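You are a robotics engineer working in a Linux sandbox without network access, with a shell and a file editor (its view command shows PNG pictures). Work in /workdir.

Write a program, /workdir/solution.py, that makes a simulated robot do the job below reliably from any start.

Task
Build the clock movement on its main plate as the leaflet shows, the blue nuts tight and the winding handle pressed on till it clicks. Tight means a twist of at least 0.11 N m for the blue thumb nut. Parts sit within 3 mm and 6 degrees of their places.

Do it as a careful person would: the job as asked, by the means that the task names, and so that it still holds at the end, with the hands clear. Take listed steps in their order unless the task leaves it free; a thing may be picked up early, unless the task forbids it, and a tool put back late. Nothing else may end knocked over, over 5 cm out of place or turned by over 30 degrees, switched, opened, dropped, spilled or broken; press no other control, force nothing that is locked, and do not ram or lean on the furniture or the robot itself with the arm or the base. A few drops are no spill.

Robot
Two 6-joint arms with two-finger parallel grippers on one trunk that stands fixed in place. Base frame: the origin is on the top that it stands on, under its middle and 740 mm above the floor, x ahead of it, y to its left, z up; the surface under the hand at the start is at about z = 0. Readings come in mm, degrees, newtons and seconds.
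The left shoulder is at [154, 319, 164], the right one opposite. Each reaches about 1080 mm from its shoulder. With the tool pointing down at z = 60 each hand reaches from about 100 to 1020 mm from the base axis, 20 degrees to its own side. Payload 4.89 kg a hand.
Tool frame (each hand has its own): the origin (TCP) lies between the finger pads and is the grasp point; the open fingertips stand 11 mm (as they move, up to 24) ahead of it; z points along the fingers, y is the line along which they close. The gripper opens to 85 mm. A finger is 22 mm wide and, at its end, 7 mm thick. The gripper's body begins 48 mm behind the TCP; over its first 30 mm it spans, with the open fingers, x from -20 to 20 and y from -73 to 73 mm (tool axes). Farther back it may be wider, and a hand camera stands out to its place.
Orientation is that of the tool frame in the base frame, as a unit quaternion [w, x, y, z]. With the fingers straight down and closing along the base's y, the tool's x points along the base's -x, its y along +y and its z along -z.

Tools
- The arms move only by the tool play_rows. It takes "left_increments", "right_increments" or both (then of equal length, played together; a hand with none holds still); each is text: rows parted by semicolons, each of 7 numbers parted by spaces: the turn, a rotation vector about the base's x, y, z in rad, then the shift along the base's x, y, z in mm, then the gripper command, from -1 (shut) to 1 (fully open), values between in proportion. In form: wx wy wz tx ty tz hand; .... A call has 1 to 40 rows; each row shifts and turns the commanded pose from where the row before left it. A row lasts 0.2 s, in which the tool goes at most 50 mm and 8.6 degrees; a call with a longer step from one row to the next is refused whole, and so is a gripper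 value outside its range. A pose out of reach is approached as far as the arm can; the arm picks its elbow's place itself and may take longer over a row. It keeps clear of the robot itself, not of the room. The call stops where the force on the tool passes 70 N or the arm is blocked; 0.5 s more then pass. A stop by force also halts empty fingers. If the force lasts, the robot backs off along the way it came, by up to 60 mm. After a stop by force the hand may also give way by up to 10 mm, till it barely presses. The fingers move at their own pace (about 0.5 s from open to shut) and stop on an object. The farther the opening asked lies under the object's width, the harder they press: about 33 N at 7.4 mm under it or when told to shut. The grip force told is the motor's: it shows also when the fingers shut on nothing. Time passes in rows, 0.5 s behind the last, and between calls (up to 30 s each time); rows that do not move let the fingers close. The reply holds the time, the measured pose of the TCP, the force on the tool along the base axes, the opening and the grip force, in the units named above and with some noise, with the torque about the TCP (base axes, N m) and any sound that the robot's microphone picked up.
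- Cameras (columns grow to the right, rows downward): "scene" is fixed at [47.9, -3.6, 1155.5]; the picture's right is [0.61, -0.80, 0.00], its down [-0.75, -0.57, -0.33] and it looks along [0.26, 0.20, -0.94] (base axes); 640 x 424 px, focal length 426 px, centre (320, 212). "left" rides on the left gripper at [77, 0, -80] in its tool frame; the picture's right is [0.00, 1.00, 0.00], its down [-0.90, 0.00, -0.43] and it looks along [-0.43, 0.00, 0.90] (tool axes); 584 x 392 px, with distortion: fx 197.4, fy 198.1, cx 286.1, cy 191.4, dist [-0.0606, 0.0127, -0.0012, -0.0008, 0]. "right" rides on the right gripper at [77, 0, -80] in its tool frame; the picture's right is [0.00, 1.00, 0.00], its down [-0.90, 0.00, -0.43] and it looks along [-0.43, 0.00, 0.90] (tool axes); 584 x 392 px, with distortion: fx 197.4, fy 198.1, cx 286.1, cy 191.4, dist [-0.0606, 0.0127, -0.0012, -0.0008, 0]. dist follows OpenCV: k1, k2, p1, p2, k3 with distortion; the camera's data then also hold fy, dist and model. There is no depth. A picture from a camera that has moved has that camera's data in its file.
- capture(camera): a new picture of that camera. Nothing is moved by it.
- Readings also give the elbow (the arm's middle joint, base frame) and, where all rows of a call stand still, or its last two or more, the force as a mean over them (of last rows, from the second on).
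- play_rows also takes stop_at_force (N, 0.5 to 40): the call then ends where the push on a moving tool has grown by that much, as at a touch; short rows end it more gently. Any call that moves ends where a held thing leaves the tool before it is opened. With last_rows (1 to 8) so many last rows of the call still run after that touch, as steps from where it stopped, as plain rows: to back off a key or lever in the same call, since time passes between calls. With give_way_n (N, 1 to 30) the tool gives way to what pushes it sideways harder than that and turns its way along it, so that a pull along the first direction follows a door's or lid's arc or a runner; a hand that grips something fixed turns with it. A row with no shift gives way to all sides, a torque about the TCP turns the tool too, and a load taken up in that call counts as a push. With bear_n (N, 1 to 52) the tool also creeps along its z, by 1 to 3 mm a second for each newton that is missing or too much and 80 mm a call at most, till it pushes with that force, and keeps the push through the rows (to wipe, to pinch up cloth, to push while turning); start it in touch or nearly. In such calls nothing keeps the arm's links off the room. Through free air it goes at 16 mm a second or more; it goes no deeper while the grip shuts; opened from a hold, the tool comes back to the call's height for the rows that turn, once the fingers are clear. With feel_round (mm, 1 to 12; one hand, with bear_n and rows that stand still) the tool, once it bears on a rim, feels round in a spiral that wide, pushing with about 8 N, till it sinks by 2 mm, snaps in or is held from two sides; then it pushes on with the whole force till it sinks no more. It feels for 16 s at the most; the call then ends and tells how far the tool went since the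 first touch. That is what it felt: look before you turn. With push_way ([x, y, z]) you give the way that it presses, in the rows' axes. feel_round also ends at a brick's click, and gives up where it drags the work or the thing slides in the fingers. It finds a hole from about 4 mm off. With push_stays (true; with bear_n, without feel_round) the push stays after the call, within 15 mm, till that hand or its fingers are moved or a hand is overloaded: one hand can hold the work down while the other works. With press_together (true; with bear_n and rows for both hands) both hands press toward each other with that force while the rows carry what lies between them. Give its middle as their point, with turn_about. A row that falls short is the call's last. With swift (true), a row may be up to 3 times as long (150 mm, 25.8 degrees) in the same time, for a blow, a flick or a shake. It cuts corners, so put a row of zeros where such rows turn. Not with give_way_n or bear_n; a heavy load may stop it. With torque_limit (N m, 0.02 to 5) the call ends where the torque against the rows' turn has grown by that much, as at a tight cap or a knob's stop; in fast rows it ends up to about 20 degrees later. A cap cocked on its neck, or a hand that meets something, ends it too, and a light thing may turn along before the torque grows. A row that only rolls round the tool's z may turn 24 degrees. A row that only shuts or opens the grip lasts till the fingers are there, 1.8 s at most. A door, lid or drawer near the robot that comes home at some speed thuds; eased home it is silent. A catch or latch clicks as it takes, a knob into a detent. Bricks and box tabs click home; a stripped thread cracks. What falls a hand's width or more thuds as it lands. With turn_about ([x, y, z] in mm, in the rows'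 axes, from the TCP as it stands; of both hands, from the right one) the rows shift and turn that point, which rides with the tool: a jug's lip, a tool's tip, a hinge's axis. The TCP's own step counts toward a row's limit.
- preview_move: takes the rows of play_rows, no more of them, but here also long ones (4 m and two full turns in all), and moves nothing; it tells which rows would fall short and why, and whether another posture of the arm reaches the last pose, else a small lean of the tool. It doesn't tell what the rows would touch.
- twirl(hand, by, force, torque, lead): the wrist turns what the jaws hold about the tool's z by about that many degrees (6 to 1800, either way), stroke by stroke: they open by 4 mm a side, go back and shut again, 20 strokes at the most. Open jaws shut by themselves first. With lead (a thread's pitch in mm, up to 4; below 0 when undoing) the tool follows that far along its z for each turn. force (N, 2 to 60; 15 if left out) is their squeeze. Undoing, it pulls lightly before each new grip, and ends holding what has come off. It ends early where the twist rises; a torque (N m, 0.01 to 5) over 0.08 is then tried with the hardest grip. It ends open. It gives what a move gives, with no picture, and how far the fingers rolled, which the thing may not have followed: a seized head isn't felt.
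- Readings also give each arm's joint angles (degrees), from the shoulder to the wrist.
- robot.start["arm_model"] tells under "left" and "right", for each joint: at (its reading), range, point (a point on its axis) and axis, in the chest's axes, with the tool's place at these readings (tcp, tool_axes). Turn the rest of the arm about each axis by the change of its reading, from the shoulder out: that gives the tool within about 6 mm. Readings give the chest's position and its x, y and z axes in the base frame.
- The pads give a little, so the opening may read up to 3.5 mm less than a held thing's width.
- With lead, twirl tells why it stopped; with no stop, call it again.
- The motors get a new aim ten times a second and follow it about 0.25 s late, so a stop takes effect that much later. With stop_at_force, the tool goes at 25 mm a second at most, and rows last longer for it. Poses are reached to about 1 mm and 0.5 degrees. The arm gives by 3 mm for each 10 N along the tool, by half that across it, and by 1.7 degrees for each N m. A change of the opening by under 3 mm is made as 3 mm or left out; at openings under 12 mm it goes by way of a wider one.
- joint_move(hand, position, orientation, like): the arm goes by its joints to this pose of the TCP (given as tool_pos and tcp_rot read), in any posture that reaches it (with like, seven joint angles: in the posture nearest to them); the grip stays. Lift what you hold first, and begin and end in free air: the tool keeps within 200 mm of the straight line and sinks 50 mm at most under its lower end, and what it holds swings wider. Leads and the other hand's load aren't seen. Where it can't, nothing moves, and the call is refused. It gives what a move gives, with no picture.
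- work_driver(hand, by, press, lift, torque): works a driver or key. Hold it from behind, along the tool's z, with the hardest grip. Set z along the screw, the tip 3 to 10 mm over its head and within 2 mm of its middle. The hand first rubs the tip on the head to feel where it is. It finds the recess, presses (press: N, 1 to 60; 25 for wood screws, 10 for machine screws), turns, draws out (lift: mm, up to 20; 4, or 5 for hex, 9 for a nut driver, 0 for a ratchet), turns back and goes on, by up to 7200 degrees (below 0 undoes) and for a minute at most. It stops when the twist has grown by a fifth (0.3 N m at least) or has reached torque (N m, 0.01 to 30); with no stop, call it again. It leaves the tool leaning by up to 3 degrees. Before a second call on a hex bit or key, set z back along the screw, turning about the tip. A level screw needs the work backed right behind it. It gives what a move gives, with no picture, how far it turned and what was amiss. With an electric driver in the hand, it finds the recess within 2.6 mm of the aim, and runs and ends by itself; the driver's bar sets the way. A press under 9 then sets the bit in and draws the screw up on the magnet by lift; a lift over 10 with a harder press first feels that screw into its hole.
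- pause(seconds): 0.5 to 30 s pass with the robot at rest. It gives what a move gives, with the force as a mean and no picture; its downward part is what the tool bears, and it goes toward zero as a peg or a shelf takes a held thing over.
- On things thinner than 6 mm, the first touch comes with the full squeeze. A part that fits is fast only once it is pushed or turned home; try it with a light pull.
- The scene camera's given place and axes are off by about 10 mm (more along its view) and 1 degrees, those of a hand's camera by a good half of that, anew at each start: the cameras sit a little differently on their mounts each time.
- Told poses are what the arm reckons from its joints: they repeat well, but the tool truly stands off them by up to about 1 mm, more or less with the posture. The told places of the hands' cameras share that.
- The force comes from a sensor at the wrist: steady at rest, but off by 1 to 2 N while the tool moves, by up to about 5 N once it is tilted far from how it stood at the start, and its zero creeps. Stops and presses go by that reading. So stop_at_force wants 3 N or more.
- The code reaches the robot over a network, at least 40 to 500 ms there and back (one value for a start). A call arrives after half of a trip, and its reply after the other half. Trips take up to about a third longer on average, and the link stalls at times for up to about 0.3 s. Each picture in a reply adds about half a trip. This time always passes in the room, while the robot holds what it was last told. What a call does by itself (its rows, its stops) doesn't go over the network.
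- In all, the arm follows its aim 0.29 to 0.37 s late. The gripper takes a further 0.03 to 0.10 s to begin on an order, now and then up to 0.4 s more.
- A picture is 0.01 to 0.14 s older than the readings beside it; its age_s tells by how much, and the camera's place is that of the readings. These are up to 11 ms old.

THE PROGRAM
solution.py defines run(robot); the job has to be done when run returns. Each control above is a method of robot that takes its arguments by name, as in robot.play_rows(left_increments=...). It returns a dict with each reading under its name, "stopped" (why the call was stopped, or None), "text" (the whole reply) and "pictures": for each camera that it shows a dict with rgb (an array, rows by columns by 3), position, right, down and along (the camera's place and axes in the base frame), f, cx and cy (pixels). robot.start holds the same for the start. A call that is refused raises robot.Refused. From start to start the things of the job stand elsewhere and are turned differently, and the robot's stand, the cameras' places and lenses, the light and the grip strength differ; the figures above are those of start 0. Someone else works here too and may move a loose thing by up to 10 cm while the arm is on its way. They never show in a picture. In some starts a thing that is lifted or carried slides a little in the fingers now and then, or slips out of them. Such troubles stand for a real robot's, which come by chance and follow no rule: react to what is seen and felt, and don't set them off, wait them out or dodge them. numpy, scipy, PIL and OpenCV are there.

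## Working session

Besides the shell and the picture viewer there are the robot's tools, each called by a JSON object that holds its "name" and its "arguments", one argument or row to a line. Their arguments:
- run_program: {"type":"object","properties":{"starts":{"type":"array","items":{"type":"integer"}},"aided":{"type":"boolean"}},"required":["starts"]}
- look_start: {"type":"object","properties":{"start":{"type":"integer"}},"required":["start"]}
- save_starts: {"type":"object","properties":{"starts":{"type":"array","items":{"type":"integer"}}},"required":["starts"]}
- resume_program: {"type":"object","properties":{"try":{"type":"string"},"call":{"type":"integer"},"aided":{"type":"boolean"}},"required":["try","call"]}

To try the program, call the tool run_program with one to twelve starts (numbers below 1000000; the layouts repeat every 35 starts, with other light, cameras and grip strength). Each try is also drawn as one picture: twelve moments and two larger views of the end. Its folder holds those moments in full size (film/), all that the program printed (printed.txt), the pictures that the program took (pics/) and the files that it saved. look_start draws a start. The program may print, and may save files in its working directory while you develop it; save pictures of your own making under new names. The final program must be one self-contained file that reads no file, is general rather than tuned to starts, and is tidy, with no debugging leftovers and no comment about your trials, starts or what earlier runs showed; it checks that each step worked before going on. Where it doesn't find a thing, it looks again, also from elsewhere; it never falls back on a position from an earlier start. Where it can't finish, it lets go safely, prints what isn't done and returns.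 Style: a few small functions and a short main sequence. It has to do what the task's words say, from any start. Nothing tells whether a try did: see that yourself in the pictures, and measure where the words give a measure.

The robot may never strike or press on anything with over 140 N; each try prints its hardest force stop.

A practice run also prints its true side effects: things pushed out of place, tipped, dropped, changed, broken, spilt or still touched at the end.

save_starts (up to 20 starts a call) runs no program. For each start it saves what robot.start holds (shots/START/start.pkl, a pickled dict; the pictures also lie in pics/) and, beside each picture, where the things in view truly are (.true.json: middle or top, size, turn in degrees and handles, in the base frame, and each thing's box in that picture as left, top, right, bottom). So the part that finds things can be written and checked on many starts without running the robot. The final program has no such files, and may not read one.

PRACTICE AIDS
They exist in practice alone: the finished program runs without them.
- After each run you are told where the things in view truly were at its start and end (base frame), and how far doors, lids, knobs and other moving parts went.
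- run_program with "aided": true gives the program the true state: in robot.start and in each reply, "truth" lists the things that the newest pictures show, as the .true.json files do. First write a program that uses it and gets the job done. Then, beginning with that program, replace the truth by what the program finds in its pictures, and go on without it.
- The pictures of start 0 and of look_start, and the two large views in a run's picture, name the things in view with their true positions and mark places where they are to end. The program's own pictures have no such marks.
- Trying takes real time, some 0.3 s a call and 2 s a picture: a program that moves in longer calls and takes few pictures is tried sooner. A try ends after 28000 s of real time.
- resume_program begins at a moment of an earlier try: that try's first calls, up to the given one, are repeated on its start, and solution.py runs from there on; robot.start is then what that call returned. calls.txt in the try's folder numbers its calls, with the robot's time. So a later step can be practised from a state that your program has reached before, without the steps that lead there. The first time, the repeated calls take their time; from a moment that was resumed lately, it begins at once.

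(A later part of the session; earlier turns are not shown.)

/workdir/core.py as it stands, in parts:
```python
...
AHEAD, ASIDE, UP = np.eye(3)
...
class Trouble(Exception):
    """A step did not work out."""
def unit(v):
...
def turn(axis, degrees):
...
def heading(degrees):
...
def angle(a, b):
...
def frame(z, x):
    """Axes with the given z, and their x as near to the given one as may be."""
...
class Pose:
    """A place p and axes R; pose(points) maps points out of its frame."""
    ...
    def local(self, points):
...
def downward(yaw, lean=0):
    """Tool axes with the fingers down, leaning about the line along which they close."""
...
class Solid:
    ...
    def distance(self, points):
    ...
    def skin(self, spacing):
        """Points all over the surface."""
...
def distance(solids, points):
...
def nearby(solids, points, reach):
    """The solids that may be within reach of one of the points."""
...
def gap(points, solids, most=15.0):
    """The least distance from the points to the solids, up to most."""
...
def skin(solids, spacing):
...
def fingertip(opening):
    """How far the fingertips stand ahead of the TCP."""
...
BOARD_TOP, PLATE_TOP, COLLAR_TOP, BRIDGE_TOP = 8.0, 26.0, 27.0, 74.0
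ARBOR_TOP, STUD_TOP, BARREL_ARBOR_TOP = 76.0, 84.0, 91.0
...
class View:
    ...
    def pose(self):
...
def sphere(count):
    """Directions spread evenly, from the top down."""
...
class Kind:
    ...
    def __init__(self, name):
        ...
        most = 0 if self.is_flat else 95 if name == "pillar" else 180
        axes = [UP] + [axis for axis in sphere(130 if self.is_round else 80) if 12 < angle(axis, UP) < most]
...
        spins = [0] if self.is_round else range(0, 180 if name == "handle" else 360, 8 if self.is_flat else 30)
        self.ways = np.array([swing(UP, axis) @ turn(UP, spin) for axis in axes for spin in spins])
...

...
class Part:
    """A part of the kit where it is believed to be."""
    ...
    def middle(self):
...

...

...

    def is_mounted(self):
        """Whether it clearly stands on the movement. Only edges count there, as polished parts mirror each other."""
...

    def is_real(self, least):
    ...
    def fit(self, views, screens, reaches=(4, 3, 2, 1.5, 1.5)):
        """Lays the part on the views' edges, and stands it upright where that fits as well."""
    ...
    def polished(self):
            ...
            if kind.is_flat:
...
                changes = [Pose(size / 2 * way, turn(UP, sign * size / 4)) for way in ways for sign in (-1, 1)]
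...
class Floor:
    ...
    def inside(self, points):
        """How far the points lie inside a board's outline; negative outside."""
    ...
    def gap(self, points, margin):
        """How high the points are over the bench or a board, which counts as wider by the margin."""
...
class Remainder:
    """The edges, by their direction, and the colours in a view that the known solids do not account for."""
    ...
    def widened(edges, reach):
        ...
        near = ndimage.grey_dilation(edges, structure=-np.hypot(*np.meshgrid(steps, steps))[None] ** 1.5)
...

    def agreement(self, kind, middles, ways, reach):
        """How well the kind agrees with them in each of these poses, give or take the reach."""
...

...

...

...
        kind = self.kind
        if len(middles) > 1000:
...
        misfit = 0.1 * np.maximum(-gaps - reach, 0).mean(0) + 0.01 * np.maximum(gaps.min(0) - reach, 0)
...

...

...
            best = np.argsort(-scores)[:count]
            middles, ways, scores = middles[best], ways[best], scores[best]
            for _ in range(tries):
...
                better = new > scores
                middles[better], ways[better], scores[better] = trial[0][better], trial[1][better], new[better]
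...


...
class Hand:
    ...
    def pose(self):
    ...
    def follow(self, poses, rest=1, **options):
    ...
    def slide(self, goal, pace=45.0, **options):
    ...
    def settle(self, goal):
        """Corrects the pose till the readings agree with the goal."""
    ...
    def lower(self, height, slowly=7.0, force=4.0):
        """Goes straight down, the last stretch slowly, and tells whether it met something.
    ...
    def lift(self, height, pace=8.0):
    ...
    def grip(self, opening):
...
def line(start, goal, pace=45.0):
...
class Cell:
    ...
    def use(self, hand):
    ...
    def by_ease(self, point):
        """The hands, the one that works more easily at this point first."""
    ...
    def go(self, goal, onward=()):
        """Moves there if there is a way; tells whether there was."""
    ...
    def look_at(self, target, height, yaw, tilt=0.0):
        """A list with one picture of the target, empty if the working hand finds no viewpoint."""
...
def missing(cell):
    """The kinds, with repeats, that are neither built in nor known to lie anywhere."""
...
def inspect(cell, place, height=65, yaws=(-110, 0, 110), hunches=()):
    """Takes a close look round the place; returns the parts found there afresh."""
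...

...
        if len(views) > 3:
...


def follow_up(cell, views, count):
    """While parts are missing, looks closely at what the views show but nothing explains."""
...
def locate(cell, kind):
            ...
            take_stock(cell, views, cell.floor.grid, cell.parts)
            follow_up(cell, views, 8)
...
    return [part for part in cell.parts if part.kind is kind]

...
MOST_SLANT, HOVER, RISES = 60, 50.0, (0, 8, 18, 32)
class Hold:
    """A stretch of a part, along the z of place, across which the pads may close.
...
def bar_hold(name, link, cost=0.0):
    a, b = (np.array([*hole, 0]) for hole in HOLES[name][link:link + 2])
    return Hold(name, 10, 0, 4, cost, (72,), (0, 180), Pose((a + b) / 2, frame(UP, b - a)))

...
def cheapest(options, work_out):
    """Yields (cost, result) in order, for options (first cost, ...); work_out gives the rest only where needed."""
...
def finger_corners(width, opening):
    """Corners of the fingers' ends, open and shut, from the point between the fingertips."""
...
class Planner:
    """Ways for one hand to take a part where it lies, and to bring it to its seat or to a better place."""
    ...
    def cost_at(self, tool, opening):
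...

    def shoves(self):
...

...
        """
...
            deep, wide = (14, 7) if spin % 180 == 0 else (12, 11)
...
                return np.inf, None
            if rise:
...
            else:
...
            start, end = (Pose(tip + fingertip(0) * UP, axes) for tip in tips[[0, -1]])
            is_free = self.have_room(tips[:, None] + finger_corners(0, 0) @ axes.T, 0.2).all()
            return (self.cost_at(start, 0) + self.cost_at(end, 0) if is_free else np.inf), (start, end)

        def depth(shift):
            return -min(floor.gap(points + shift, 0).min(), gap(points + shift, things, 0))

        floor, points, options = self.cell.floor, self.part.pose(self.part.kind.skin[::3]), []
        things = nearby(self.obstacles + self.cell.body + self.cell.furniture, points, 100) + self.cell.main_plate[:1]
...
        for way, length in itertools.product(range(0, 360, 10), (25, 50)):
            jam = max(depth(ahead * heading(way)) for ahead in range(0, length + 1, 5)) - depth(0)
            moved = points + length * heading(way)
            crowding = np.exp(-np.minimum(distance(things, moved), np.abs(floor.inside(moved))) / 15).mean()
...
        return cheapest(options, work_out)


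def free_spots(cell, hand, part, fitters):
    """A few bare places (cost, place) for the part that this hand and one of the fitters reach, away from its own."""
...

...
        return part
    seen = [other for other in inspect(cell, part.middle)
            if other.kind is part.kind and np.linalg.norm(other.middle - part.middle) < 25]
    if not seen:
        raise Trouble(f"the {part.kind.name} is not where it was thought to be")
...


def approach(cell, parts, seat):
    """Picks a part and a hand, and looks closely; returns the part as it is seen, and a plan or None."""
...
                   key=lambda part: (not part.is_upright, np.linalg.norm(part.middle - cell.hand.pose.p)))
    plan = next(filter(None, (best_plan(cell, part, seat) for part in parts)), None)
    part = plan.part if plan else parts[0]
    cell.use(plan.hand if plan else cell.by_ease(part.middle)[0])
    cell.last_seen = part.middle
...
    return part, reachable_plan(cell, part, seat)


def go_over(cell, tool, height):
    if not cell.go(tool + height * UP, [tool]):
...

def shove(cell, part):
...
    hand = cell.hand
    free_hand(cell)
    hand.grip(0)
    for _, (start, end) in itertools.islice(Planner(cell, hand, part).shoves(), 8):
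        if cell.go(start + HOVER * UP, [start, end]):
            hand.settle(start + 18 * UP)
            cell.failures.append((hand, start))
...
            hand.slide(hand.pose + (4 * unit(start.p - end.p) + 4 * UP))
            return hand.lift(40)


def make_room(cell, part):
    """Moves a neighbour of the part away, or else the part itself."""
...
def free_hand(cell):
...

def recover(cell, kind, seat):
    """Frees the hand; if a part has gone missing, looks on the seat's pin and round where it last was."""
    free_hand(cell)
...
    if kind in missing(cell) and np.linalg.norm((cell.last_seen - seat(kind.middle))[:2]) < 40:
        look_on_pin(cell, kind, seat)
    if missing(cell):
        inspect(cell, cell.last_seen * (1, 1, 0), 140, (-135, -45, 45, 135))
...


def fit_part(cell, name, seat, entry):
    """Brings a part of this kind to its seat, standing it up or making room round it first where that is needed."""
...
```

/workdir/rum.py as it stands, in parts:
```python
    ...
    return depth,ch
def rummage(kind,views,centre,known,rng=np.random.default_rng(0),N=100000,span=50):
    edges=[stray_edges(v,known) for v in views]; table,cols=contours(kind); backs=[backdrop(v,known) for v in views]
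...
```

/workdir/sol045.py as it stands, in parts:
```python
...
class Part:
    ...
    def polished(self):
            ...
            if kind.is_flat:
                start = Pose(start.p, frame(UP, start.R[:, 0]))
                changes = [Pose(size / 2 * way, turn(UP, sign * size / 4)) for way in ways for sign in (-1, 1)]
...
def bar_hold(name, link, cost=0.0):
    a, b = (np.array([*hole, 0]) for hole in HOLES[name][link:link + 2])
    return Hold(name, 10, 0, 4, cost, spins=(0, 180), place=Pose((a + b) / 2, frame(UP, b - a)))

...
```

```bash
cd /workdir; export OMP_NUM_THREADS=1 OPENBLAS_NUM_THREADS=1; cat > e1.py <<'E'
from ed import *
f='src/38_fallen.py'
between(f,'def rummage(',None,'''class Rummage:
    """A random search, which narrows by stages, for a part that lies anyhow among the known solids near a place."""

    def __init__(self, kind, views, place, known):
        self.kind, self.remainders = kind, [Remainder(view, known) for view in views]
        self.corner, self.rng = place * (1, 1, 0) - (120, 120, 0), np.random.default_rng()
        layers = np.moveaxis(np.mgrid[:240:2, :240:2, :240:2], 0, -1)
        self.room = np.array([distance(known, self.corner + layer) for layer in layers])

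    def merits(self, middles, ways, reach):
        """How well the poses agree with the views, less what they sink into the solids or float over them."""
        kind = self.kind
        if len(middles) > 1000:
            batches = zip(*(np.array_split(values, len(values) // 500) for values in (middles, ways)))
            return np.concatenate([self.merits(*batch, reach) for batch in batches])
        points = (kind.skin[::len(kind.skin) // 40] - kind.middle) @ ways.transpose(0, 2, 1) + middles[:, None]
        gaps = self.room[tuple(np.int32(np.clip((points - self.corner) / 2 + 0.5, 0, 119)).T)]
        misfit = 0.1 * np.maximum(-gaps - reach, 0).mean(0) + 0.01 * np.maximum(gaps.min(0) - reach, 0)
        return np.mean([rest.agreement(kind, middles, ways, reach) for rest in self.remainders], 0) - misfit

    def varied(self, middles, ways, size):
        shifts, turns, spins = self.rng.normal(size=(3, len(ways), 3)) * self.rng.uniform(0.2, 1, (len(ways), 1))
        turns = Rotation.from_rotvec(turns * size * 1.5 / self.kind.radius).as_matrix()
        spins = Rotation.from_rotvec(spins ** 3 * size * 0.3 * UP * (not self.kind.is_flat)).as_matrix()
        return middles + shifts * size, turns @ ways @ spins

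    def best_pose(self):
        middles = self.corner + self.rng.uniform((65, 65, PLATE_TOP), (175, 175, STUD_TOP), (150000, 3))
        ways = Rotation.random(len(middles), self.rng).as_matrix()
        for count, reach, size, tries in ((18000, 3, 4, 12), (5000, 3, 3, 40), (1200, 2, 2, 80), (200, 1, 1, 120)):
            scores = self.merits(middles, ways, reach)
            best = np.argsort(-scores)[:count]
            middles, ways, scores = middles[best], ways[best], scores[best]
            for _ in range(tries):
                trial = self.varied(middles, ways, size)
                new = self.merits(*trial, reach)
                better = new > scores
                middles[better], ways[better], scores[better] = trial[0][better], trial[1][better], new[better]
        return Pose(middles[scores.argmax()], ways[scores.argmax()]) @ Pose(-self.kind.middle)
''')
sub(f,"        return near - ndimage.uniform_filter(near, (8, 25, 25), mode=\"wrap\") / 2","        return np.float16(near - ndimage.uniform_filter(near, (8, 25, 25), mode=\"wrap\") / 2)")
f='src/37_search.py'
sub(f,'''        axes = [UP] + [axis for axis in sphere(130 if self.is_round else 80) if 12 < angle(axis, UP) < most]
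''','''        axes = [UP] + [axis for axis in sphere(130 if self.is_round else 80) if 12 < angle(axis, UP) < most]
        axes += [-UP] * self.is_flat
''')
sub(f,"start = Pose(start.p, frame(UP, start.R[:, 0]))","start = Pose(start.p, frame(np.copysign(UP, start.axis), start.R[:, 0]))")
sub(f,'''    def is_mounted(self):
        """Whether it clearly stands on the movement. Only edges count there, as polished parts mirror each other."""
        return not 1 < self.pose.tilt < 174 and self.support > 0.47 and self.bottom > PLATE_TOP - 3
''','''    def is_in_movement(self):
        return self.bottom > PLATE_TOP - 3

    def is_fallen_in(self):
        return self.is_in_movement() and not self.is_upright

    def is_mounted(self):
        """Whether it clearly stands on the movement. Only edges count there, as polished parts mirror each other."""
        return self.is_in_movement() and not 1 < self.pose.tilt < 174 and self.support > 0.47
''')
f='src/55_survey.py'
sub(f,'''def follow_up(''','''def look_inside(cell, kind, place):
    """If a part of this kind is missing, looks from all round whether it lies in the movement near the place."""
    if kind in missing(cell) and distance(cell.main_plate, place * (1, 1, 0)) < 40:
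        cell.hand.grip(85)
        views = [view for yaw in range(-150, 180, 60) for view in cell.look_at(np.r_[place[:2], 50], 75, yaw)]
        known = cell.main_plate + [solid for part in cell.parts + cell.built for solid in part.solids]
        if len(views) > 3:
            part = Part(kind, Rummage(kind, views, place, known).best_pose()).fit(views, known)
            cell.parts += [part] * (part.support > 0.47)


def follow_up(''')
sub(f,'''            follow_up(cell, views, 8)
''','''            follow_up(cell, views, 8)
            for x in (-55, 0, 55):
                look_inside(cell, kind, cell.plate((x, 0, 0)))
''')
f='src/70_build.py'
between(f,'def approach(','def go_over','''def look_closely(cell, part):
    """The part as it now shows. One that has just been found inside the movement cannot be seen any better."""
    if part.views and part.is_fallen_in():
        return part
    seen = [other for other in inspect(cell, part.middle)
            if other.kind is part.kind and np.linalg.norm(other.middle - part.middle) < 25]
    if not seen:
        raise Trouble(f"the {part.kind.name} is not where it was thought to be")
    return min(seen, key=lambda other: np.linalg.norm(other.middle - part.middle))


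def approach(cell, parts, seat):
    """Picks a part and a hand, and looks closely; returns the part as it is seen, and a plan or None."""
    parts = sorted([part for part in parts if part.is_in_movement()] or parts,
                   key=lambda part: (not part.is_upright, np.linalg.norm(part.middle - cell.hand.pose.p)))
    plan = next(filter(None, (best_plan(cell, part, seat) for part in parts)), None)
    part = plan.part if plan else parts[0]
    cell.use(plan.hand if plan else cell.by_ease(part.middle)[0])
    cell.last_seen = part.middle
    part = look_closely(cell, part)
    return part, reachable_plan(cell, part, seat)


''')
between(f,'def shove(','def make_room','''def shove(cell, part):
    """Pushes the part a little way with the shut fingers, or drags it along under their tips."""
    hand = cell.hand
    free_hand(cell)
    hand.grip(0)
    for _, (start, end) in itertools.islice(Planner(cell, hand, part).shoves(), 8):
        if cell.go(start + HOVER * UP, [start, end]):
            hand.settle(start + 18 * UP)
            cell.failures.append((hand, start))
            press = 1.2 * hand.lower(start.p[2])
            if hand.pose.p[2] < start.p[2] + 4:
                hand.slide(hand.pose + press * -UP)
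                hand.follow(line(start, end, 3), stop_at_force=8)
                part.pose, part.views = part.pose + (hand.pose.p - start.p) * (1, 1, 0), []
            hand.slide(hand.pose + (4 * unit(start.p - end.p) + 4 * UP))
            return hand.lift(40)


''')
between(f,'def recover(','def fit_part','''def recover(cell, kind, seat):
    """Frees the hand; if a part has gone missing, looks on the seat's pin and round where it last was."""
    free_hand(cell)
    cell.parts = [part for part in cell.parts if not part.is_fallen_in()]
    if kind in missing(cell) and np.linalg.norm((cell.last_seen - seat(kind.middle))[:2]) < 40:
        look_on_pin(cell, kind, seat)
    if missing(cell):
        inspect(cell, cell.last_seen * (1, 1, 0), 140, (-135, -45, 45, 135))
        look_inside(cell, kind, cell.last_seen)


''')
f='src/60_plan.py'
sub(f,"    return Hold(name, 10, 0, 4, cost, spins=(0, 180), place=","    return Hold(name, 10, 0, 4, cost, (72,), (0, 180), ")
between(f,'    def shoves(','def free_spots','''    def shoves(self):
        """Strokes (start, end) of the shut fingers that move the part to where it has more room, cheapest first.

        They begin behind the part, so high over its bottom and so far aside, or else on its top.
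        """
        def work_out(way, length, spin, aside, rise):
            axes, stroke = downward(way + spin), Pose((*self.part.middle[:2], points[:, 2].min()), turn(UP, way))
            deep, wide = (14, 7) if spin % 180 == 0 else (12, 11)
            x, y, z = (stroke.local(points) - (0, aside, rise)).T
            if not ((np.abs(y) < wide - 1) & (z > 2)).any():
                return np.inf, None
            if rise:
                first = stroke((x[(np.abs(y) < wide + 2 + 7 * (z > 4) * (wide == 7)) & (z > -1)].min() - deep - 3,
                                aside, rise))
            else:
                first = points[z > z.max() - 1].mean(0) - 2 * UP
            tips = first + np.outer(range(0, length + 6, 5), heading(way))
            start, end = (Pose(tip + fingertip(0) * UP, axes) for tip in tips[[0, -1]])
            is_free = self.have_room(tips[:, None] + finger_corners(0, 0) @ axes.T, 0.2).all()
            return (self.cost_at(start, 0) + self.cost_at(end, 0) if is_free else np.inf), (start, end)

        def depth(shift):
            return -min(floor.gap(points + shift, 0).min(), gap(points + shift, things, 0))

        floor, points, options = self.cell.floor, self.part.pose(self.part.kind.skin[::3]), []
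        things = nearby(self.obstacles + self.cell.body + self.cell.furniture, points, 100) + self.cell.main_plate[:1]
        starts = [(abs(aside) / 6 + rise / 4, aside, rise) for aside in range(-8, 9) for rise in (1.5, 4, 7, 10)]
        for way, length in itertools.product(range(0, 360, 10), (25, 50)):
            jam = max(depth(ahead * heading(way)) for ahead in range(0, length + 1, 5)) - depth(0)
            moved = points + length * heading(way)
            crowding = np.exp(-np.minimum(distance(things, moved), np.abs(floor.inside(moved))) / 15).mean()
            options += [(2 * jam + 12 * crowding + cost, way, length, spin, aside, rise)
                        for cost, aside, rise in [*starts, (7, 0, 0)] for spin in range(0, 360, 90)]
        return cheapest(options, work_out)


''')
E
python3 e1.py; ./build.sh; awk 'length>120' core.py; python3 t23.py | grep -v "^   \(left\|right\)"; cat rp.py
```

```text
044_start12 third [268.5 -19.3  45.4] t136 su0.00
   shoves [] 27s
   shoves [] 53s
044_start14 fork [292.   68.7  61.6] t87 su0.00
   shoves [(np.float64(17.0), array([55.,  0.,  0.])), (np.float64(17.7), array([55.,  0.,  0.]))] 10s
   shoves [(np.float64(17.0), array([55.,  0.,  0.])), (np.float64(17.6), array([55.,  0.,  0.]))] 19s
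044_start2 balance [305.9  76.6  65.2] t55 su0.00
   shoves [(np.float64(9.6), array([ 52., -19.,   0.])), (np.float64(9.6), array([ 48., -28.,   0.]))] 5s
   shoves [(np.float64(9.6), array([ 48., -28.,   0.])), (np.float64(9.6), array([ 52., -19.,   0.]))] 10s
044_start7 barrel bridge [296.3 109.   67. ] t91 su0.00
   shoves [(np.float64(12.6), array([ 52., -19.,   0.])), (np.float64(12.6), array([52., 19.,  0.]))] 12s
   shoves [(np.float64(12.6), array([52., 19.,  0.])), (np.float64(12.6), array([ 52., -19.,   0.]))] 23s
044_start4 pillar [ 247.  -290.3   32.5] t90 su0.00
   shoves [] 16s
   shoves [] 28s
"""offline: every rest pose of every kind through the planner"""
from pl import *
np.set_printoptions(precision=1,suppress=True)
def com(kind):
    g=np.random.default_rng(0).uniform(kind.skin.min(0),kind.skin.max(0),(60000,3)); return g[distance(kind.shape,g)<0].mean(0)
COM={k:com(K) for k,K in KINDS.items()}
def settle(kind,pose):
    P=kind.skin-COM[kind.name]; u=pose.R[2].copy(); h=lambda u:-(P@u.T).min(0)
    for step in (.03,.01):
        for _ in range(300):
            F=frame(u,np.array([.3,.5,.81])); C=unit(u+step*np.array([heading(a) for a in range(0,360,15)])@F.T); H=h(C)
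            if H.min()>h(u)-step*.3: break
            u=C[H.argmin()]
    R=swing(pose.R@u,UP)@pose.R
    if angle(R[:,2],UP)<3: R=frame(UP,R[:,0])
    m=pose(kind.middle); p=Pose(m-R@kind.middle,R); return p+UP*(pose(kind.skin)[:,2].min()-p(kind.skin)[:,2].min())
def rests(kind):
    out=[]
    for u in sphere(60):
        p=settle(kind,Pose(R=swing(u,UP)))
        if all(abs(p.tilt-q.tilt)>7 or (not kind.is_round and angle(np.abs(p.R[2]),np.abs(q.R[2]))>25) for q in out): out.append(p)
    return sorted(out,key=lambda p:p.tilt)
def one(a):
    name,n,xy,yaw=a; cell=mk(n); kind=KINDS[name]; seat=cell.plate@[s for k,s,e in STEPS if k==name][0]; res=[]
    cell.parts=[p for p in cell.parts if p.kind is not kind and np.linalg.norm(p.middle[:2]-xy)>70]; keep=cell.parts
    for rest in rests(kind):
        if rest.tilt<1: continue
        R=turn(UP,yaw)@rest.R; p=Pose(np.r_[xy,0]-R@kind.middle,R); p=p+UP*(8*(cell.floor.inside(np.r_[xy,0])>0)-p(kind.skin)[:,2].min()); part=Part(kind,p); cell.parts=keep+[part]; out='t%d'%p.tilt
        for k in range(5):
            plan=best_plan(cell,part,seat)
            if not plan: out+=' NOPLAN'; break
            if plan.is_seat: break
            part.pose=settle(kind,plan.goal)
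            if name=='pillar' and part.pose.tilt>170: part.pose=part.pose@Pose((0,0,44),DOWN)
            out+=' >%d(%d w%d c%d)'%(part.pose.tilt,plan.goal.tilt,plan.grip.width,plan.cost)
        else: out+=' LOOP'
        res.append(out)
    return name+': '+' | '.join(res)
if __name__=='__main__':
    names=sys.argv[1:] or [k for k in KINDS if k not in HOLES]
    for r in pool(one,[(k,*w) for k in names for w in ((30,(110,130),40),(3,(330,200),200))]): print(r,flush=True)
```

```bash
cd /workdir; ls; cat dev.json; wc -l src/*.py core.py sol045.py solution.py; cmp solution.py sol045.py && echo same; ls runs | tail -20
```

```text
__pycache__
an.py
ba.py
ba2.py
build.sh
cl.py
clv.py
core.py
crop.py
dbg.py
det.out
det.py
dev.json
dev.py
dv.py
e1.py
ed.py
fake.py
fitcol.py
fk.py
fl.py
fl2.py
geo.py
harness.py
kin.py
last.py
lg.sh
lg2.sh
mkck.py
mont.py
mosaic.py
mount0R.npy
ol.py
pd.py
pic.py
pics
pl.out
pl.py
plates0.pkl
probes.py
px.npy
rect.py
rp.py
rum.py
runs
s1.py
s2.py
sc_nut.py
shots
sol034.py
sol045.py
solution.py
src
start0
stub.py
sv.py
t.py
t1.py
t10.py
t11.py
t2.py
t20.py
t21.py
t22.py
t23.py
t24.py
t3.py
t4.py
t5.py
t6.py
t7.py
t8.py
t9.py
tab.py
up.py
v
{"chaos":0.22,"from":2}
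    96 src/10_base.py
   130 src/20_solids.py
    73 src/30_kit.py
   259 src/35_vision.py
   367 src/37_search.py
   106 src/38_fallen.py
   187 src/40_arm.py
   154 src/50_cell.py
   126 src/55_survey.py
   299 src/60_plan.py
   319 src/70_build.py
    12 src/90_main.py
  2150 core.py
  2003 sol045.py
  2003 solution.py
  8284 total
same
043_start242
043_start245
043_start253
043_start258
043_start265
043_start267
044_start1
044_start12
044_start14
044_start2
044_start3
044_start4
044_start7
045_start285
045_start289
045_start290
045_start301
045_start305
045_start309
045_start313
```

```bash
cd /workdir; cat src/38_fallen.py; cat t23.py; cat t24.py
```

```text
# ---------------------------------------------------------------- finding a part that fell into the movement

SIDES = sphere(200)


@functools.cache
def sketches(kind, count=40):
    """Seen from each side: points on the kind's outline, others just beyond them, points on its faces; and colours."""
    points, colours = [], []
    for side in SIDES:
        eye = kind.middle + FAR * side
        edges, tangents = (np.vstack(column) for column in zip(*(solid.outline(eye, 1) for solid in kind.shape)))
        shown = np.all([solid.entry(eye, edges - eye, -0.15) > 1 for solid in kind.shape], 0)
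        shown &= np.sum([solid.distance(edges + 0.3 * unit(edges - eye)) < 0.1 for solid in kind.shape], 0) < 2
        length = np.cumsum(shown * np.linalg.norm(np.cross(tangents, side), axis=1))
        picks = np.searchsorted(length, (np.arange(count) + 0.5) / count * length[-1])
        rays = np.mgrid[-1:1:60j, -1:1:60j].reshape(2, -1).T @ frame(side, AHEAD).T[:2] * kind.radius - FAR * side
        depths = np.array([solid.entry(eye, rays, -0.4) for solid in kind.shape])
        hits = np.flatnonzero(np.isfinite(depths.min(0)))
        hits = hits[np.linspace(0, len(hits) - 1, count).astype(int)]
        points.append([edges[picks], edges[picks] + 0.3 * tangents[picks], eye + (rays.T * depths.min(0)).T[hits]])
        colours.append([kind.shape[i].colour for i in depths.argmin(0)[hits]])
    return np.array(points) - kind.middle, np.array(colours)


def eighth(x, y):
    """Which of eight lines through the origin lies nearest to (x, y)."""
    return np.int32(np.arctan2(y, x) / np.pi * 8 + 8.5) % 8


class Remainder:
    """The edges, by their direction, and the colours in a view that the known solids do not account for."""

    def __init__(self, view, known):
        self.view, pixels = view, np.dstack(np.meshgrid(*map(np.arange, view.size)))
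        slopes = np.array([view.contrast(pixels, heading(22.5 * k)[:2]) for k in range(8)], np.float32)
        top = slopes.max(0) + 1e-3
        edges = (slopes / top) ** 6 * (top / ndimage.maximum_filter(top, 3)) ** 2 * top ** 2 / (top ** 2 + 1.5)
        _, places, normals = visible_edges(view, known, spacing=0.6)
        expected = np.zeros(edges.shape, bool)
        expected[(eighth(*normals.T), *np.int32(places + 0.5).T[::-1])] = True
        edges *= np.where(ndimage.maximum_filter(expected, 3, mode="wrap"), 0.3, 1) * (view.finger_mask == 0)
        self.edges = {reach: self.widened(edges, reach) for reach in (1, 2, 3)}
        rays, chances = unit(view.rays(pixels)), view.chances[..., :WOOD] / np.float32(100)
        self.depth = functools.reduce(np.minimum, (solid.entry(view.pose.p, rays) for solid in known + view.own_hand))
        chances[paint(known, view.pose.p, rays)[..., None] == np.arange(WOOD)] *= 0.65
        self.colours = np.dstack([chances, 0.3 + chances[..., STEEL] / 2]) - 0.5

    @staticmethod
    def widened(edges, reach):
        steps = np.linspace(-1, 1, 4 * reach + 1)
        near = ndimage.grey_dilation(edges, structure=-np.hypot(*np.meshgrid(steps, steps))[None] ** 1.5)
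        return np.float16(near - ndimage.uniform_filter(near, (8, 25, 25), mode="wrap") / 2)

    def agreement(self, kind, middles, ways, reach):
        """How well the kind agrees with them in each of these poses, give or take the reach."""
        eye = self.view.pose.p
        sides = (((eye - middles)[:, None] @ ways)[:, 0] @ SIDES.T).argmax(1)
        points, colours = (table[sides] for table in sketches(kind))
        points = points @ ways.transpose(0, 2, 1)[:, None] + middles[:, None, None]
        pixels = self.view.project(points)
        (x, y), (du, dv) = np.int32(np.clip(pixels + 0.5, 0, self.view.size - 1)).T, (pixels[:, 1] - pixels[:, 0]).T
        shown = np.linalg.norm(points - eye, axis=-1).T < self.depth[y, x] + reach
        return (self.edges[reach][eighth(dv, -du), y[:, 0], x[:, 0]] * shown[:, 0]
                + 0.3 * self.colours[y[:, 2], x[:, 2], colours.T] * shown[:, 2]).mean(0)


class Rummage:
    """A random search, which narrows by stages, for a part that lies anyhow among the known solids near a place."""

    def __init__(self, kind, views, place, known):
        self.kind, self.remainders = kind, [Remainder(view, known) for view in views]
        self.corner, self.rng = place * (1, 1, 0) - (120, 120, 0), np.random.default_rng()
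        layers = np.moveaxis(np.mgrid[:240:2, :240:2, :240:2], 0, -1)
        self.room = np.array([distance(known, self.corner + layer) for layer in layers])

    def merits(self, middles, ways, reach):
        """How well the poses agree with the views, less what they sink into the solids or float over them."""
        kind = self.kind
        if len(middles) > 1000:
            batches = zip(*(np.array_split(values, len(values) // 500) for values in (middles, ways)))
            return np.concatenate([self.merits(*batch, reach) for batch in batches])
        points = (kind.skin[::len(kind.skin) // 40] - kind.middle) @ ways.transpose(0, 2, 1) + middles[:, None]
        gaps = self.room[tuple(np.int32(np.clip((points - self.corner) / 2 + 0.5, 0, 119)).T)]
        misfit = 0.1 * np.maximum(-gaps - reach, 0).mean(0) + 0.01 * np.maximum(gaps.min(0) - reach, 0)
        return np.mean([rest.agreement(kind, middles, ways, reach) for rest in self.remainders], 0) - misfit

    def varied(self, middles, ways, size):
        shifts, turns, spins = self.rng.normal(size=(3, len(ways), 3)) * self.rng.uniform(0.2, 1, (len(ways), 1))
        turns = Rotation.from_rotvec(turns * size * 1.5 / self.kind.radius).as_matrix()
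        spins = Rotation.from_rotvec(spins ** 3 * size * 0.3 * UP * (not self.kind.is_flat)).as_matrix()
        return middles + shifts * size, turns @ ways @ spins

    def best_pose(self):
        middles = self.corner + self.rng.uniform((65, 65, PLATE_TOP), (175, 175, STUD_TOP), (150000, 3))
        ways = Rotation.random(len(middles), self.rng).as_matrix()
        for count, reach, size, tries in ((18000, 3, 4, 12), (5000, 3, 3, 40), (1200, 2, 2, 80), (200, 1, 1, 120)):
            scores = self.merits(middles, ways, reach)
            best = np.argsort(-scores)[:count]
            middles, ways, scores = middles[best], ways[best], scores[best]
            for _ in range(tries):
                trial = self.varied(middles, ways, size)
                new = self.merits(*trial, reach)
                better = new > scores
                middles[better], ways[better], scores[better] = trial[0][better], trial[1][better], new[better]
        return Pose(middles[scores.argmax()], ways[scores.argmax()]) @ Pose(-self.kind.middle)
from crop import *
import glob
from fake import Fake
def load(run):
    k=max(int(f.split('ck')[1][:-4]) for f in glob.glob(f'runs/{run}/ck*.pkl')); return U(open(f'runs/{run}/ck{k}.pkl','rb')).load(),k
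if __name__=='__main__':
  for run,name,pose,_ in pickle.load(open('v/fallen.pkl','rb')):
    cell,k=load(run); kind=KINDS[name]; t=time.time()
    old=min((p for p in cell.parts if p.kind is kind),key=lambda p:np.linalg.norm(p.middle-pose.p)); cell.parts.remove(old); part=Part(kind,pose); cell.parts.append(part)
    print(run,sp(part))
    for hand in cell.hands:
        for pl in itertools.islice(plans(cell,hand,part,cell.plate@STEPS[k][1]),0,5,2):
            a,b=part.pose@pl.grip.tool,pl.goal@pl.grip.tool
            print('  ',hand.side,'t%.0f c%.1f w%.1f/%.1f s%.0f/%.0f'%(pl.goal.tilt,pl.cost,pl.grip.width,pl.grip.opening,180-a.tilt,180-b.tilt),'tip',pl.grip.tool((0,0,fingertip(pl.grip.width))))
        print('   shoves',[(round(c,1),(e.p-s.p).round()) for c,(s,e) in itertools.islice(Planner(cell,hand,part).shoves(),2)],'%.0fs'%(time.time()-t))
from crop import *
import glob,resource
F={r[0]:r for r in pickle.load(open('v/fallen.pkl','rb'))}
def one(a):
    run,name=a; nm,tp,tt,V,known=pickle.load(open(f'v/fall_{run}.pkl','rb')); V=[v for v in V if np.linalg.norm(v.pose.p-tp)<260][:6]; t=time.time()
    if name!=nm: known=known+placed(KINDS[nm].shape,F[run][2])
    P=rummage(KINDS[name],V,tp+(15,-10,0),known)
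    print(run,name,'TRUE' if name==nm else 'null',len(V),P.middle-tp,'t%.0f su%.2f %.0fs'%(P.pose.tilt,P.support,time.time()-t),resource.getrusage(0).ru_maxrss//1000,flush=True)
if __name__=='__main__':
    from multiprocessing import Pool
    J=[(r,F[r][1]) for r in F if r!='044_start4']+[('044_start7',n) for n in('train bridge','nut','ratchet','handle','pillar')]+[('044_start14',n) for n in('balance','pillar')]+[('044_start12','fourth'),('044_start2','fork')]
    Pool(2).map(one,J,1)
```

```bash
cd /workdir; cat src/10_base.py src/20_solids.py src/30_kit.py
```

```text
"""Builds the clock movement on its main plate, in the leaflet's order.

The hand cameras are set on the plate, and the parts are found by laying models of them on the pictures' colours and
edges. For each step a hand looks closely at the part, stands it up first if it lies, puts it on its pin and looks
whether it sits. After a slip or a missed grip the part is looked for again.
"""
import collections
import contextlib
import functools
import heapq
import itertools

import cv2
import numpy as np
from scipy import ndimage
from scipy.spatial.transform import Rotation

AHEAD, ASIDE, UP = np.eye(3)
DOWN = np.diag([-1.0, 1.0, -1.0])


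class Trouble(Exception):
    """A step did not work out."""


def unit(v):
    v = np.asarray(v, float)
    return v / np.maximum(np.linalg.norm(v, axis=-1, keepdims=True), 1e-9)


def turn(axis, degrees):
    return cv2.Rodrigues(unit(axis) * np.radians(degrees))[0]


def heading(degrees):
    return np.array([np.cos(np.radians(degrees)), np.sin(np.radians(degrees)), 0.0])


def angle(a, b):
    return np.degrees(np.arccos(np.clip(unit(a) @ unit(b), -1, 1)))


def swing(a, b):
    """The shortest turn that takes direction a to direction b."""
    axis = np.cross(a, b)
    return turn(axis if np.linalg.norm(axis) > 1e-9 else (1, 0, 0), angle(a, b))


def frame(z, x):
    """Axes with the given z, and their x as near to the given one as may be."""
    z = unit(z)
    x = unit(x - z * (z @ x))
    return np.array([x, np.cross(z, x), z]).T


class Pose:
    """A place p and axes R; pose(points) maps points out of its frame."""

    def __init__(self, p=(0, 0, 0), R=np.eye(3)):
        self.p, self.R = np.array(p, float), np.array(R, float)

    def __call__(self, points):
        return np.asarray(points, float) @ self.R.T + self.p

    def __matmul__(self, other):
        return Pose(self(other.p), self.R @ other.R)

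    def __add__(self, shift):
        return Pose(self.p + shift, self.R)

    def inverse(self):
        return Pose(-self.p @ self.R, self.R.T)

    def local(self, points):
        return (np.asarray(points, float) - self.p) @ self.R

    def nudged(self, step):
        """Shifted by step[:3] and turned about its own origin by the rotation vector step[3:]."""
        return Pose(self.p + step[:3], cv2.Rodrigues(np.array(step[3:], float))[0] @ self.R)

    def step_to(self, other):
        return np.r_[other.p - self.p, Rotation.from_matrix(other.R @ self.R.T).as_rotvec()]

    @property
    def axis(self):
        return self.R[:, 2]

    @property
    def tilt(self):
        return angle(self.axis, UP)


@functools.cache
def downward(yaw, lean=0):
    """Tool axes with the fingers down, leaning about the line along which they close."""
    return turn(UP, yaw) @ turn(ASIDE, lean) @ DOWN
# ---------------------------------------------------------------- solid shapes


class Solid:
    """A box, or an upright cylinder with an optional bore; half holds its half sizes."""

    def __init__(self, pose, half, colour, is_round=False, bore=0.0):
        self.pose, self.half, self.colour = pose, np.array(half, float), colour
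        self.is_round, self.bore = is_round, bore

    def moved(self, pose):
        return Solid(pose @ self.pose, self.half, self.colour, self.is_round, self.bore)

    def bounds(self):
        reach = np.abs(self.pose.R) @ self.half
        return np.r_[self.pose.p - reach, self.pose.p + reach]

    def distance(self, points):
        x, y, z = np.abs(self.pose.local(points).T)
        a, b, c = self.half
        x, y, z = (np.hypot(x, y) - a, -a, z - c) if self.is_round else (x - a, y - b, z - c)
        outside = np.sqrt(np.maximum(x, 0) ** 2 + np.maximum(y, 0) ** 2 + np.maximum(z, 0) ** 2)
        return (outside + np.minimum(np.maximum(np.maximum(x, y), z), 0)).T

    def entry(self, eye, rays, grow=0.0):
        """How many ray lengths from the eye each ray enters the solid; inf where it misses."""
        o, d, half = self.pose.local(eye), np.ascontiguousarray((rays @ self.pose.R).T) + 1e-9, self.half + grow
        near, far = 0.0, np.inf
        for k in (2,) if self.is_round else range(3):
            middle, chord = -o[k] / d[k], np.abs(half[k] / d[k])
            near, far = np.maximum(near, middle - chord), np.minimum(far, middle + chord)
        if self.is_round:
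            square = d[0] ** 2 + d[1] ** 2
            middle = -(d[0] * o[0] + d[1] * o[1]) / square
            miss = o[:2] @ o[:2] - middle ** 2 * square
            chord = np.sqrt(np.maximum(half[0] ** 2 - miss, 0) / square)
            near, far = np.maximum(near, middle - chord), np.minimum(far, middle + chord)
            if self.bore:
                chord = np.sqrt(np.maximum((self.bore - grow) ** 2 - miss, 0) / square)
                near = np.where(np.abs(near - middle) < chord, middle + chord, near)
        return np.where((near < far) & (near > 0), near, np.inf).T

    def outline(self, eye, spacing):
        """Points on the edges, and on the flanks as seen from the eye, with their tangents."""
        points, tangents = [], []
        if self.is_round:
            for radius, end in itertools.product({self.half[0], self.bore} - {0}, (-1, 1)):
                a = np.linspace(0, 2 * np.pi, max(12, int(6.3 * radius / spacing)), endpoint=False)
                points.append(np.c_[radius * np.cos(a), radius * np.sin(a), 0 * a + end * self.half[2]])
                tangents.append(np.c_[-np.sin(a), np.cos(a), 0 * a])
            x, y, _ = self.pose.local(eye)
            spread = np.degrees(np.arccos(min(1, self.half[0] / max(np.hypot(x, y), 1e-6))))
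            lines = [(self.half[0] * heading(np.degrees(np.arctan2(y, x)) + s * spread), 2) for s in (-1, 1)]
        else:
            lines = [(self.half * np.roll([0, a, b], k), k) for k in range(3) for a in (-1, 1) for b in (-1, 1)]
        for middle, k in lines:
            count = int(2 * self.half[k] / spacing)
            along = ((np.arange(count) + 0.5) / max(count, 1) * 2 - 1) * self.half[k]
            points.append(middle + np.outer(along, np.eye(3)[k]))
            tangents.append(np.tile(np.eye(3)[k], (count, 1)))
        return self.pose(np.vstack(points)), np.vstack(tangents) @ self.pose.R.T

    def skin(self, spacing):
        """Points all over the surface."""
        counts = [int(np.ceil(2 * h / spacing)) + 1 for h in self.half]
        grid = np.stack(np.meshgrid(*[np.linspace(-1, 1, n) for n in counts]), -1).reshape(-1, 3)
        grid = grid[np.abs(grid).max(1) == 1]
        if self.is_round:
            grid[:, :2] = unit(grid[:, :2]) * np.abs(grid[:, :2]).max(1, keepdims=True)
        return self.pose(grid * self.half)


def drum(diameter, bottom, top, colour=None, bore=0.0, at=(0, 0)):
    half = (diameter / 2, diameter / 2, (top - bottom) / 2)
    return Solid(Pose((*at, (top + bottom) / 2)), half, colour, True, bore / 2)


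def block(x, y, z, colour=None):
    spans = np.sort([x, y, z], axis=1)
    return Solid(Pose(spans.mean(1)), (spans[:, 1] - spans[:, 0]) / 2, colour)


def bar(a, b, width, depth, colour=None, normal=UP):
    a, b = np.array(a, float), np.array(b, float)
    axes = np.c_[unit(b - a), np.cross(normal, unit(b - a)), normal]
    return Solid(Pose((a + b) / 2, axes), (np.linalg.norm(b - a) / 2, width / 2, depth / 2), colour)


def placed(solids, pose):
    return [solid.moved(pose) for solid in solids]


def distance(solids, points):
    return np.min([solid.distance(points) for solid in solids], axis=0)


def nearby(solids, points, reach):
    """The solids that may be within reach of one of the points."""
    bounds = np.reshape([solid.bounds for solid in solids], (-1, 6))
    close = (bounds[:, :3] < points.max(0) + reach) & (bounds[:, 3:] > points.min(0) - reach)
    return list(itertools.compress(solids, close.all(1)))


def gap(points, solids, most=15.0):
    """The least distance from the points to the solids, up to most."""
    return min([most] + [solid.distance(points).min() for solid in nearby(solids, points, most)])


def skin(solids, spacing):
    return np.vstack([solid.skin(spacing) for solid in solids])


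def fingertip(opening):
    """How far the fingertips stand ahead of the TCP."""
    return np.sqrt(57.15 ** 2 - (opening / 2 - 5) ** 2) - 32.5


def gripper(opening):
    """The hand in its tool frame, pads first."""
    tip, pad = fingertip(opening), opening / 2
    across = np.array([1.0, 0, 0])
    solids = [block((-half, half), (s * (pad + inner), s * (pad + outer)), (tip - 37 - back, tip - back))
              for half, inner, outer, back in ((11, 0, 7, 0), (10, 6, 14, 5)) for s in (-1, 1)]
    for s in (-1, 1):
        solids += [block((-15, 15), (s * pad, s * (pad + 33)), (tip - 57, tip - 40)),
                   bar((0, s * (pad + 26), tip - 45), (0, s * (62 + pad / 5), -70 - pad * 0.6), 16, 36, normal=across),
                   bar((0, s * (pad + 8), tip - 42), (0, s * 13, -80), 14, 40, normal=across)]
    return solids + [block((-20, 20), (-42, 42), (-103, -48)), drum(77, -150, -101),
                     block((-58, -30), (-18, 18), (-126, -85)), block((40, 100), (-17, 17), (-122, -82))]
# ---------------------------------------------------------------- the kit, in mm

BRASS, COPPER, STEEL, BLUE, WOOD, MAT = range(6)
MIRROR, NOTHING = -1, -2  # polished shafts look like steel, or like what is round them

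# Places on the main plate: x to the right and y away, as in the leaflet's view from above.
ARBORS = {"barrel": (-58.0, -8.0), "centre": (-29.8, 11.8), "third": (-4.1, -6.2), "fourth": (9.9, 18.1),
          "escape": (34.3, 22.4), "fork": (47.5, 3.6), "balance": (63.6, -19.3)}
STUDS = [(-86.0, -41.0), (-36.0, 50.0), (-10.0, -45.0), (87.0, 10.0)]
BOARD_TOP, PLATE_TOP, COLLAR_TOP, BRIDGE_TOP = 8.0, 26.0, 27.0, 74.0
ARBOR_TOP, STUD_TOP, BARREL_ARBOR_TOP = 76.0, 84.0, 91.0
PLATE = ([block((-112, 112), (-71, 71), (0, 6), STEEL),
          block((-98, 98), (-51, 51), (23, PLATE_TOP), STEEL), block((-88, 88), (-61, 61), (23, PLATE_TOP), STEEL)]
         + [drum(20, 23, PLATE_TOP, STEEL, at=(x, y)) for x in (-88, 88) for y in (-51, 51)]
         + [block((x - 9, x + 9), (y * 61.5, y * 67), (6, 28), STEEL) for x in (-62, 62) for y in (-1, 1)]
         + [drum(7.4, 6, 7.3, BLUE, at=(x, y)) for x in (-104, 104) for y in (-64, 64)]
         + [drum(8.2, PLATE_TOP, COLLAR_TOP, BRASS, at=at) for at in ARBORS.values()]
         + [drum(3.5, COLLAR_TOP, BARREL_ARBOR_TOP if name == "barrel" else ARBOR_TOP, STEEL, at=at)
            for name, at in ARBORS.items()]
         + [drum(4.8, PLATE_TOP, STUD_TOP, STEEL, at=at) for at in STUDS])


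def hub(bottom, top=42, colour=BRASS, diameter=11.7):
    return drum(diameter, bottom, top, colour, bore=3.8)


def wheel(colour, outside, inside, level):
    return [hub(level + 2.4), drum(outside, level, level + 2.4, colour, bore=inside), drum(11.6, 0, level, MIRROR)]


def ring(x):
    return Solid(Pose((x, 0, 26.4), turn((1, 0, 0), 90)), (8.7, 8.7, 1.5), BRASS, True, 3.3)


def bridge(holes):
    ends = [np.array([*hole, 2.0]) for hole in holes]
    return ([drum(18, 0, 4, BRASS, 5.3, hole) if hole in STUDS else drum(15, 0, 4, BRASS, 4.2, hole) for hole in holes]
            + [bar(a + 4 * unit(b - a), b - 4 * unit(b - a), 10, 4, BRASS) for a, b in zip(ends, ends[1:])])


HOLES = {"barrel bridge": [STUDS[0], ARBORS["barrel"], ARBORS["centre"], STUDS[1]],
         "train bridge": [STUDS[2], *list(ARBORS.values())[2:], STUDS[3]]}
SHAPES = {
    "barrel": [hub(17.7, colour=MIRROR), drum(50.3, 4, 17.7, BRASS), drum(57, 1, 4, BRASS)],
    "centre": wheel(BRASS, 50, 42, 20.4),
    "third": wheel(COPPER, 44.5, 35.5, 24),
    "fourth": wheel(STEEL, 37, 29.2, 27.7),
    "escape": wheel(BLUE, 25.5, 15.5, 30.6),
    "fork": [hub(33.4), drum(8.8, 0, 31.2, MIRROR), bar((0, 0, 32.3), (-18.5, 0, 32.3), 3.3, 2.2, STEEL)]
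            + [bar((-17, y / 4, 32.3), (-21, y, 32.3), 1.7, 2.2, STEEL) for y in (-2.6, 2.6)]
            + [bar((2, 0, 32.3), (8, y, 32.3), 3.5, 2.2, STEEL) for y in (-15.6, 15.6)]
            + [block((9, 11.7), (y - 1.2, y + 1.2), (31.2, 33.4), COPPER) for y in (-13, 13)],
    "balance": [hub(38), drum(40, 35.2, 38, COPPER, bore=34.5), drum(8.8, 0, 35.2, MIRROR),
                drum(30, 38, 38.4, STEEL, bore=13)],
    "pillar": [drum(11.7, 0, 44, BRASS, bore=4.8)],
    "nut": [drum(17.5, 4.3, 13, BLUE, bore=4.6), drum(12, 0, 4.3, BLUE)],
    "ratchet": [hub(3, 11, STEEL, 12.7), drum(28.7, 0, 3, STEEL, bore=3.8)],
    "handle": [drum(10.3, 0, 15.7, BRASS), block((-7, 7), (-1.5, 1.5), (15.7, 22), BRASS), ring(-10.8), ring(10.8)],
    **{name: bridge(holes) for name, holes in HOLES.items()}}


def seat_at(place, height, yaw=0):
    return Pose((*place, height), turn(UP, yaw))


# The leaflet's steps: each part, its seat on the plate, and the height at which it meets its pin.
STEPS = ([("barrel", seat_at(ARBORS["barrel"], 28), BARREL_ARBOR_TOP)]
         + [(name, seat_at(ARBORS[name], 28, 125 if name == "fork" else 0), ARBOR_TOP) for name in list(ARBORS)[1:]]
         + [("pillar", seat_at(stud, PLATE_TOP), STUD_TOP) for stud in STUDS]
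         + [("barrel bridge", seat_at((0, 0), 70), BARREL_ARBOR_TOP), ("train bridge", seat_at((0, 0), 70), STUD_TOP)]
         + [("nut", seat_at(stud, BRIDGE_TOP), STUD_TOP) for stud in STUDS]
         + [("ratchet", seat_at(ARBORS["barrel"], BRIDGE_TOP), BARREL_ARBOR_TOP),
            ("handle", seat_at(ARBORS["barrel"], 85), BARREL_ARBOR_TOP)])
```

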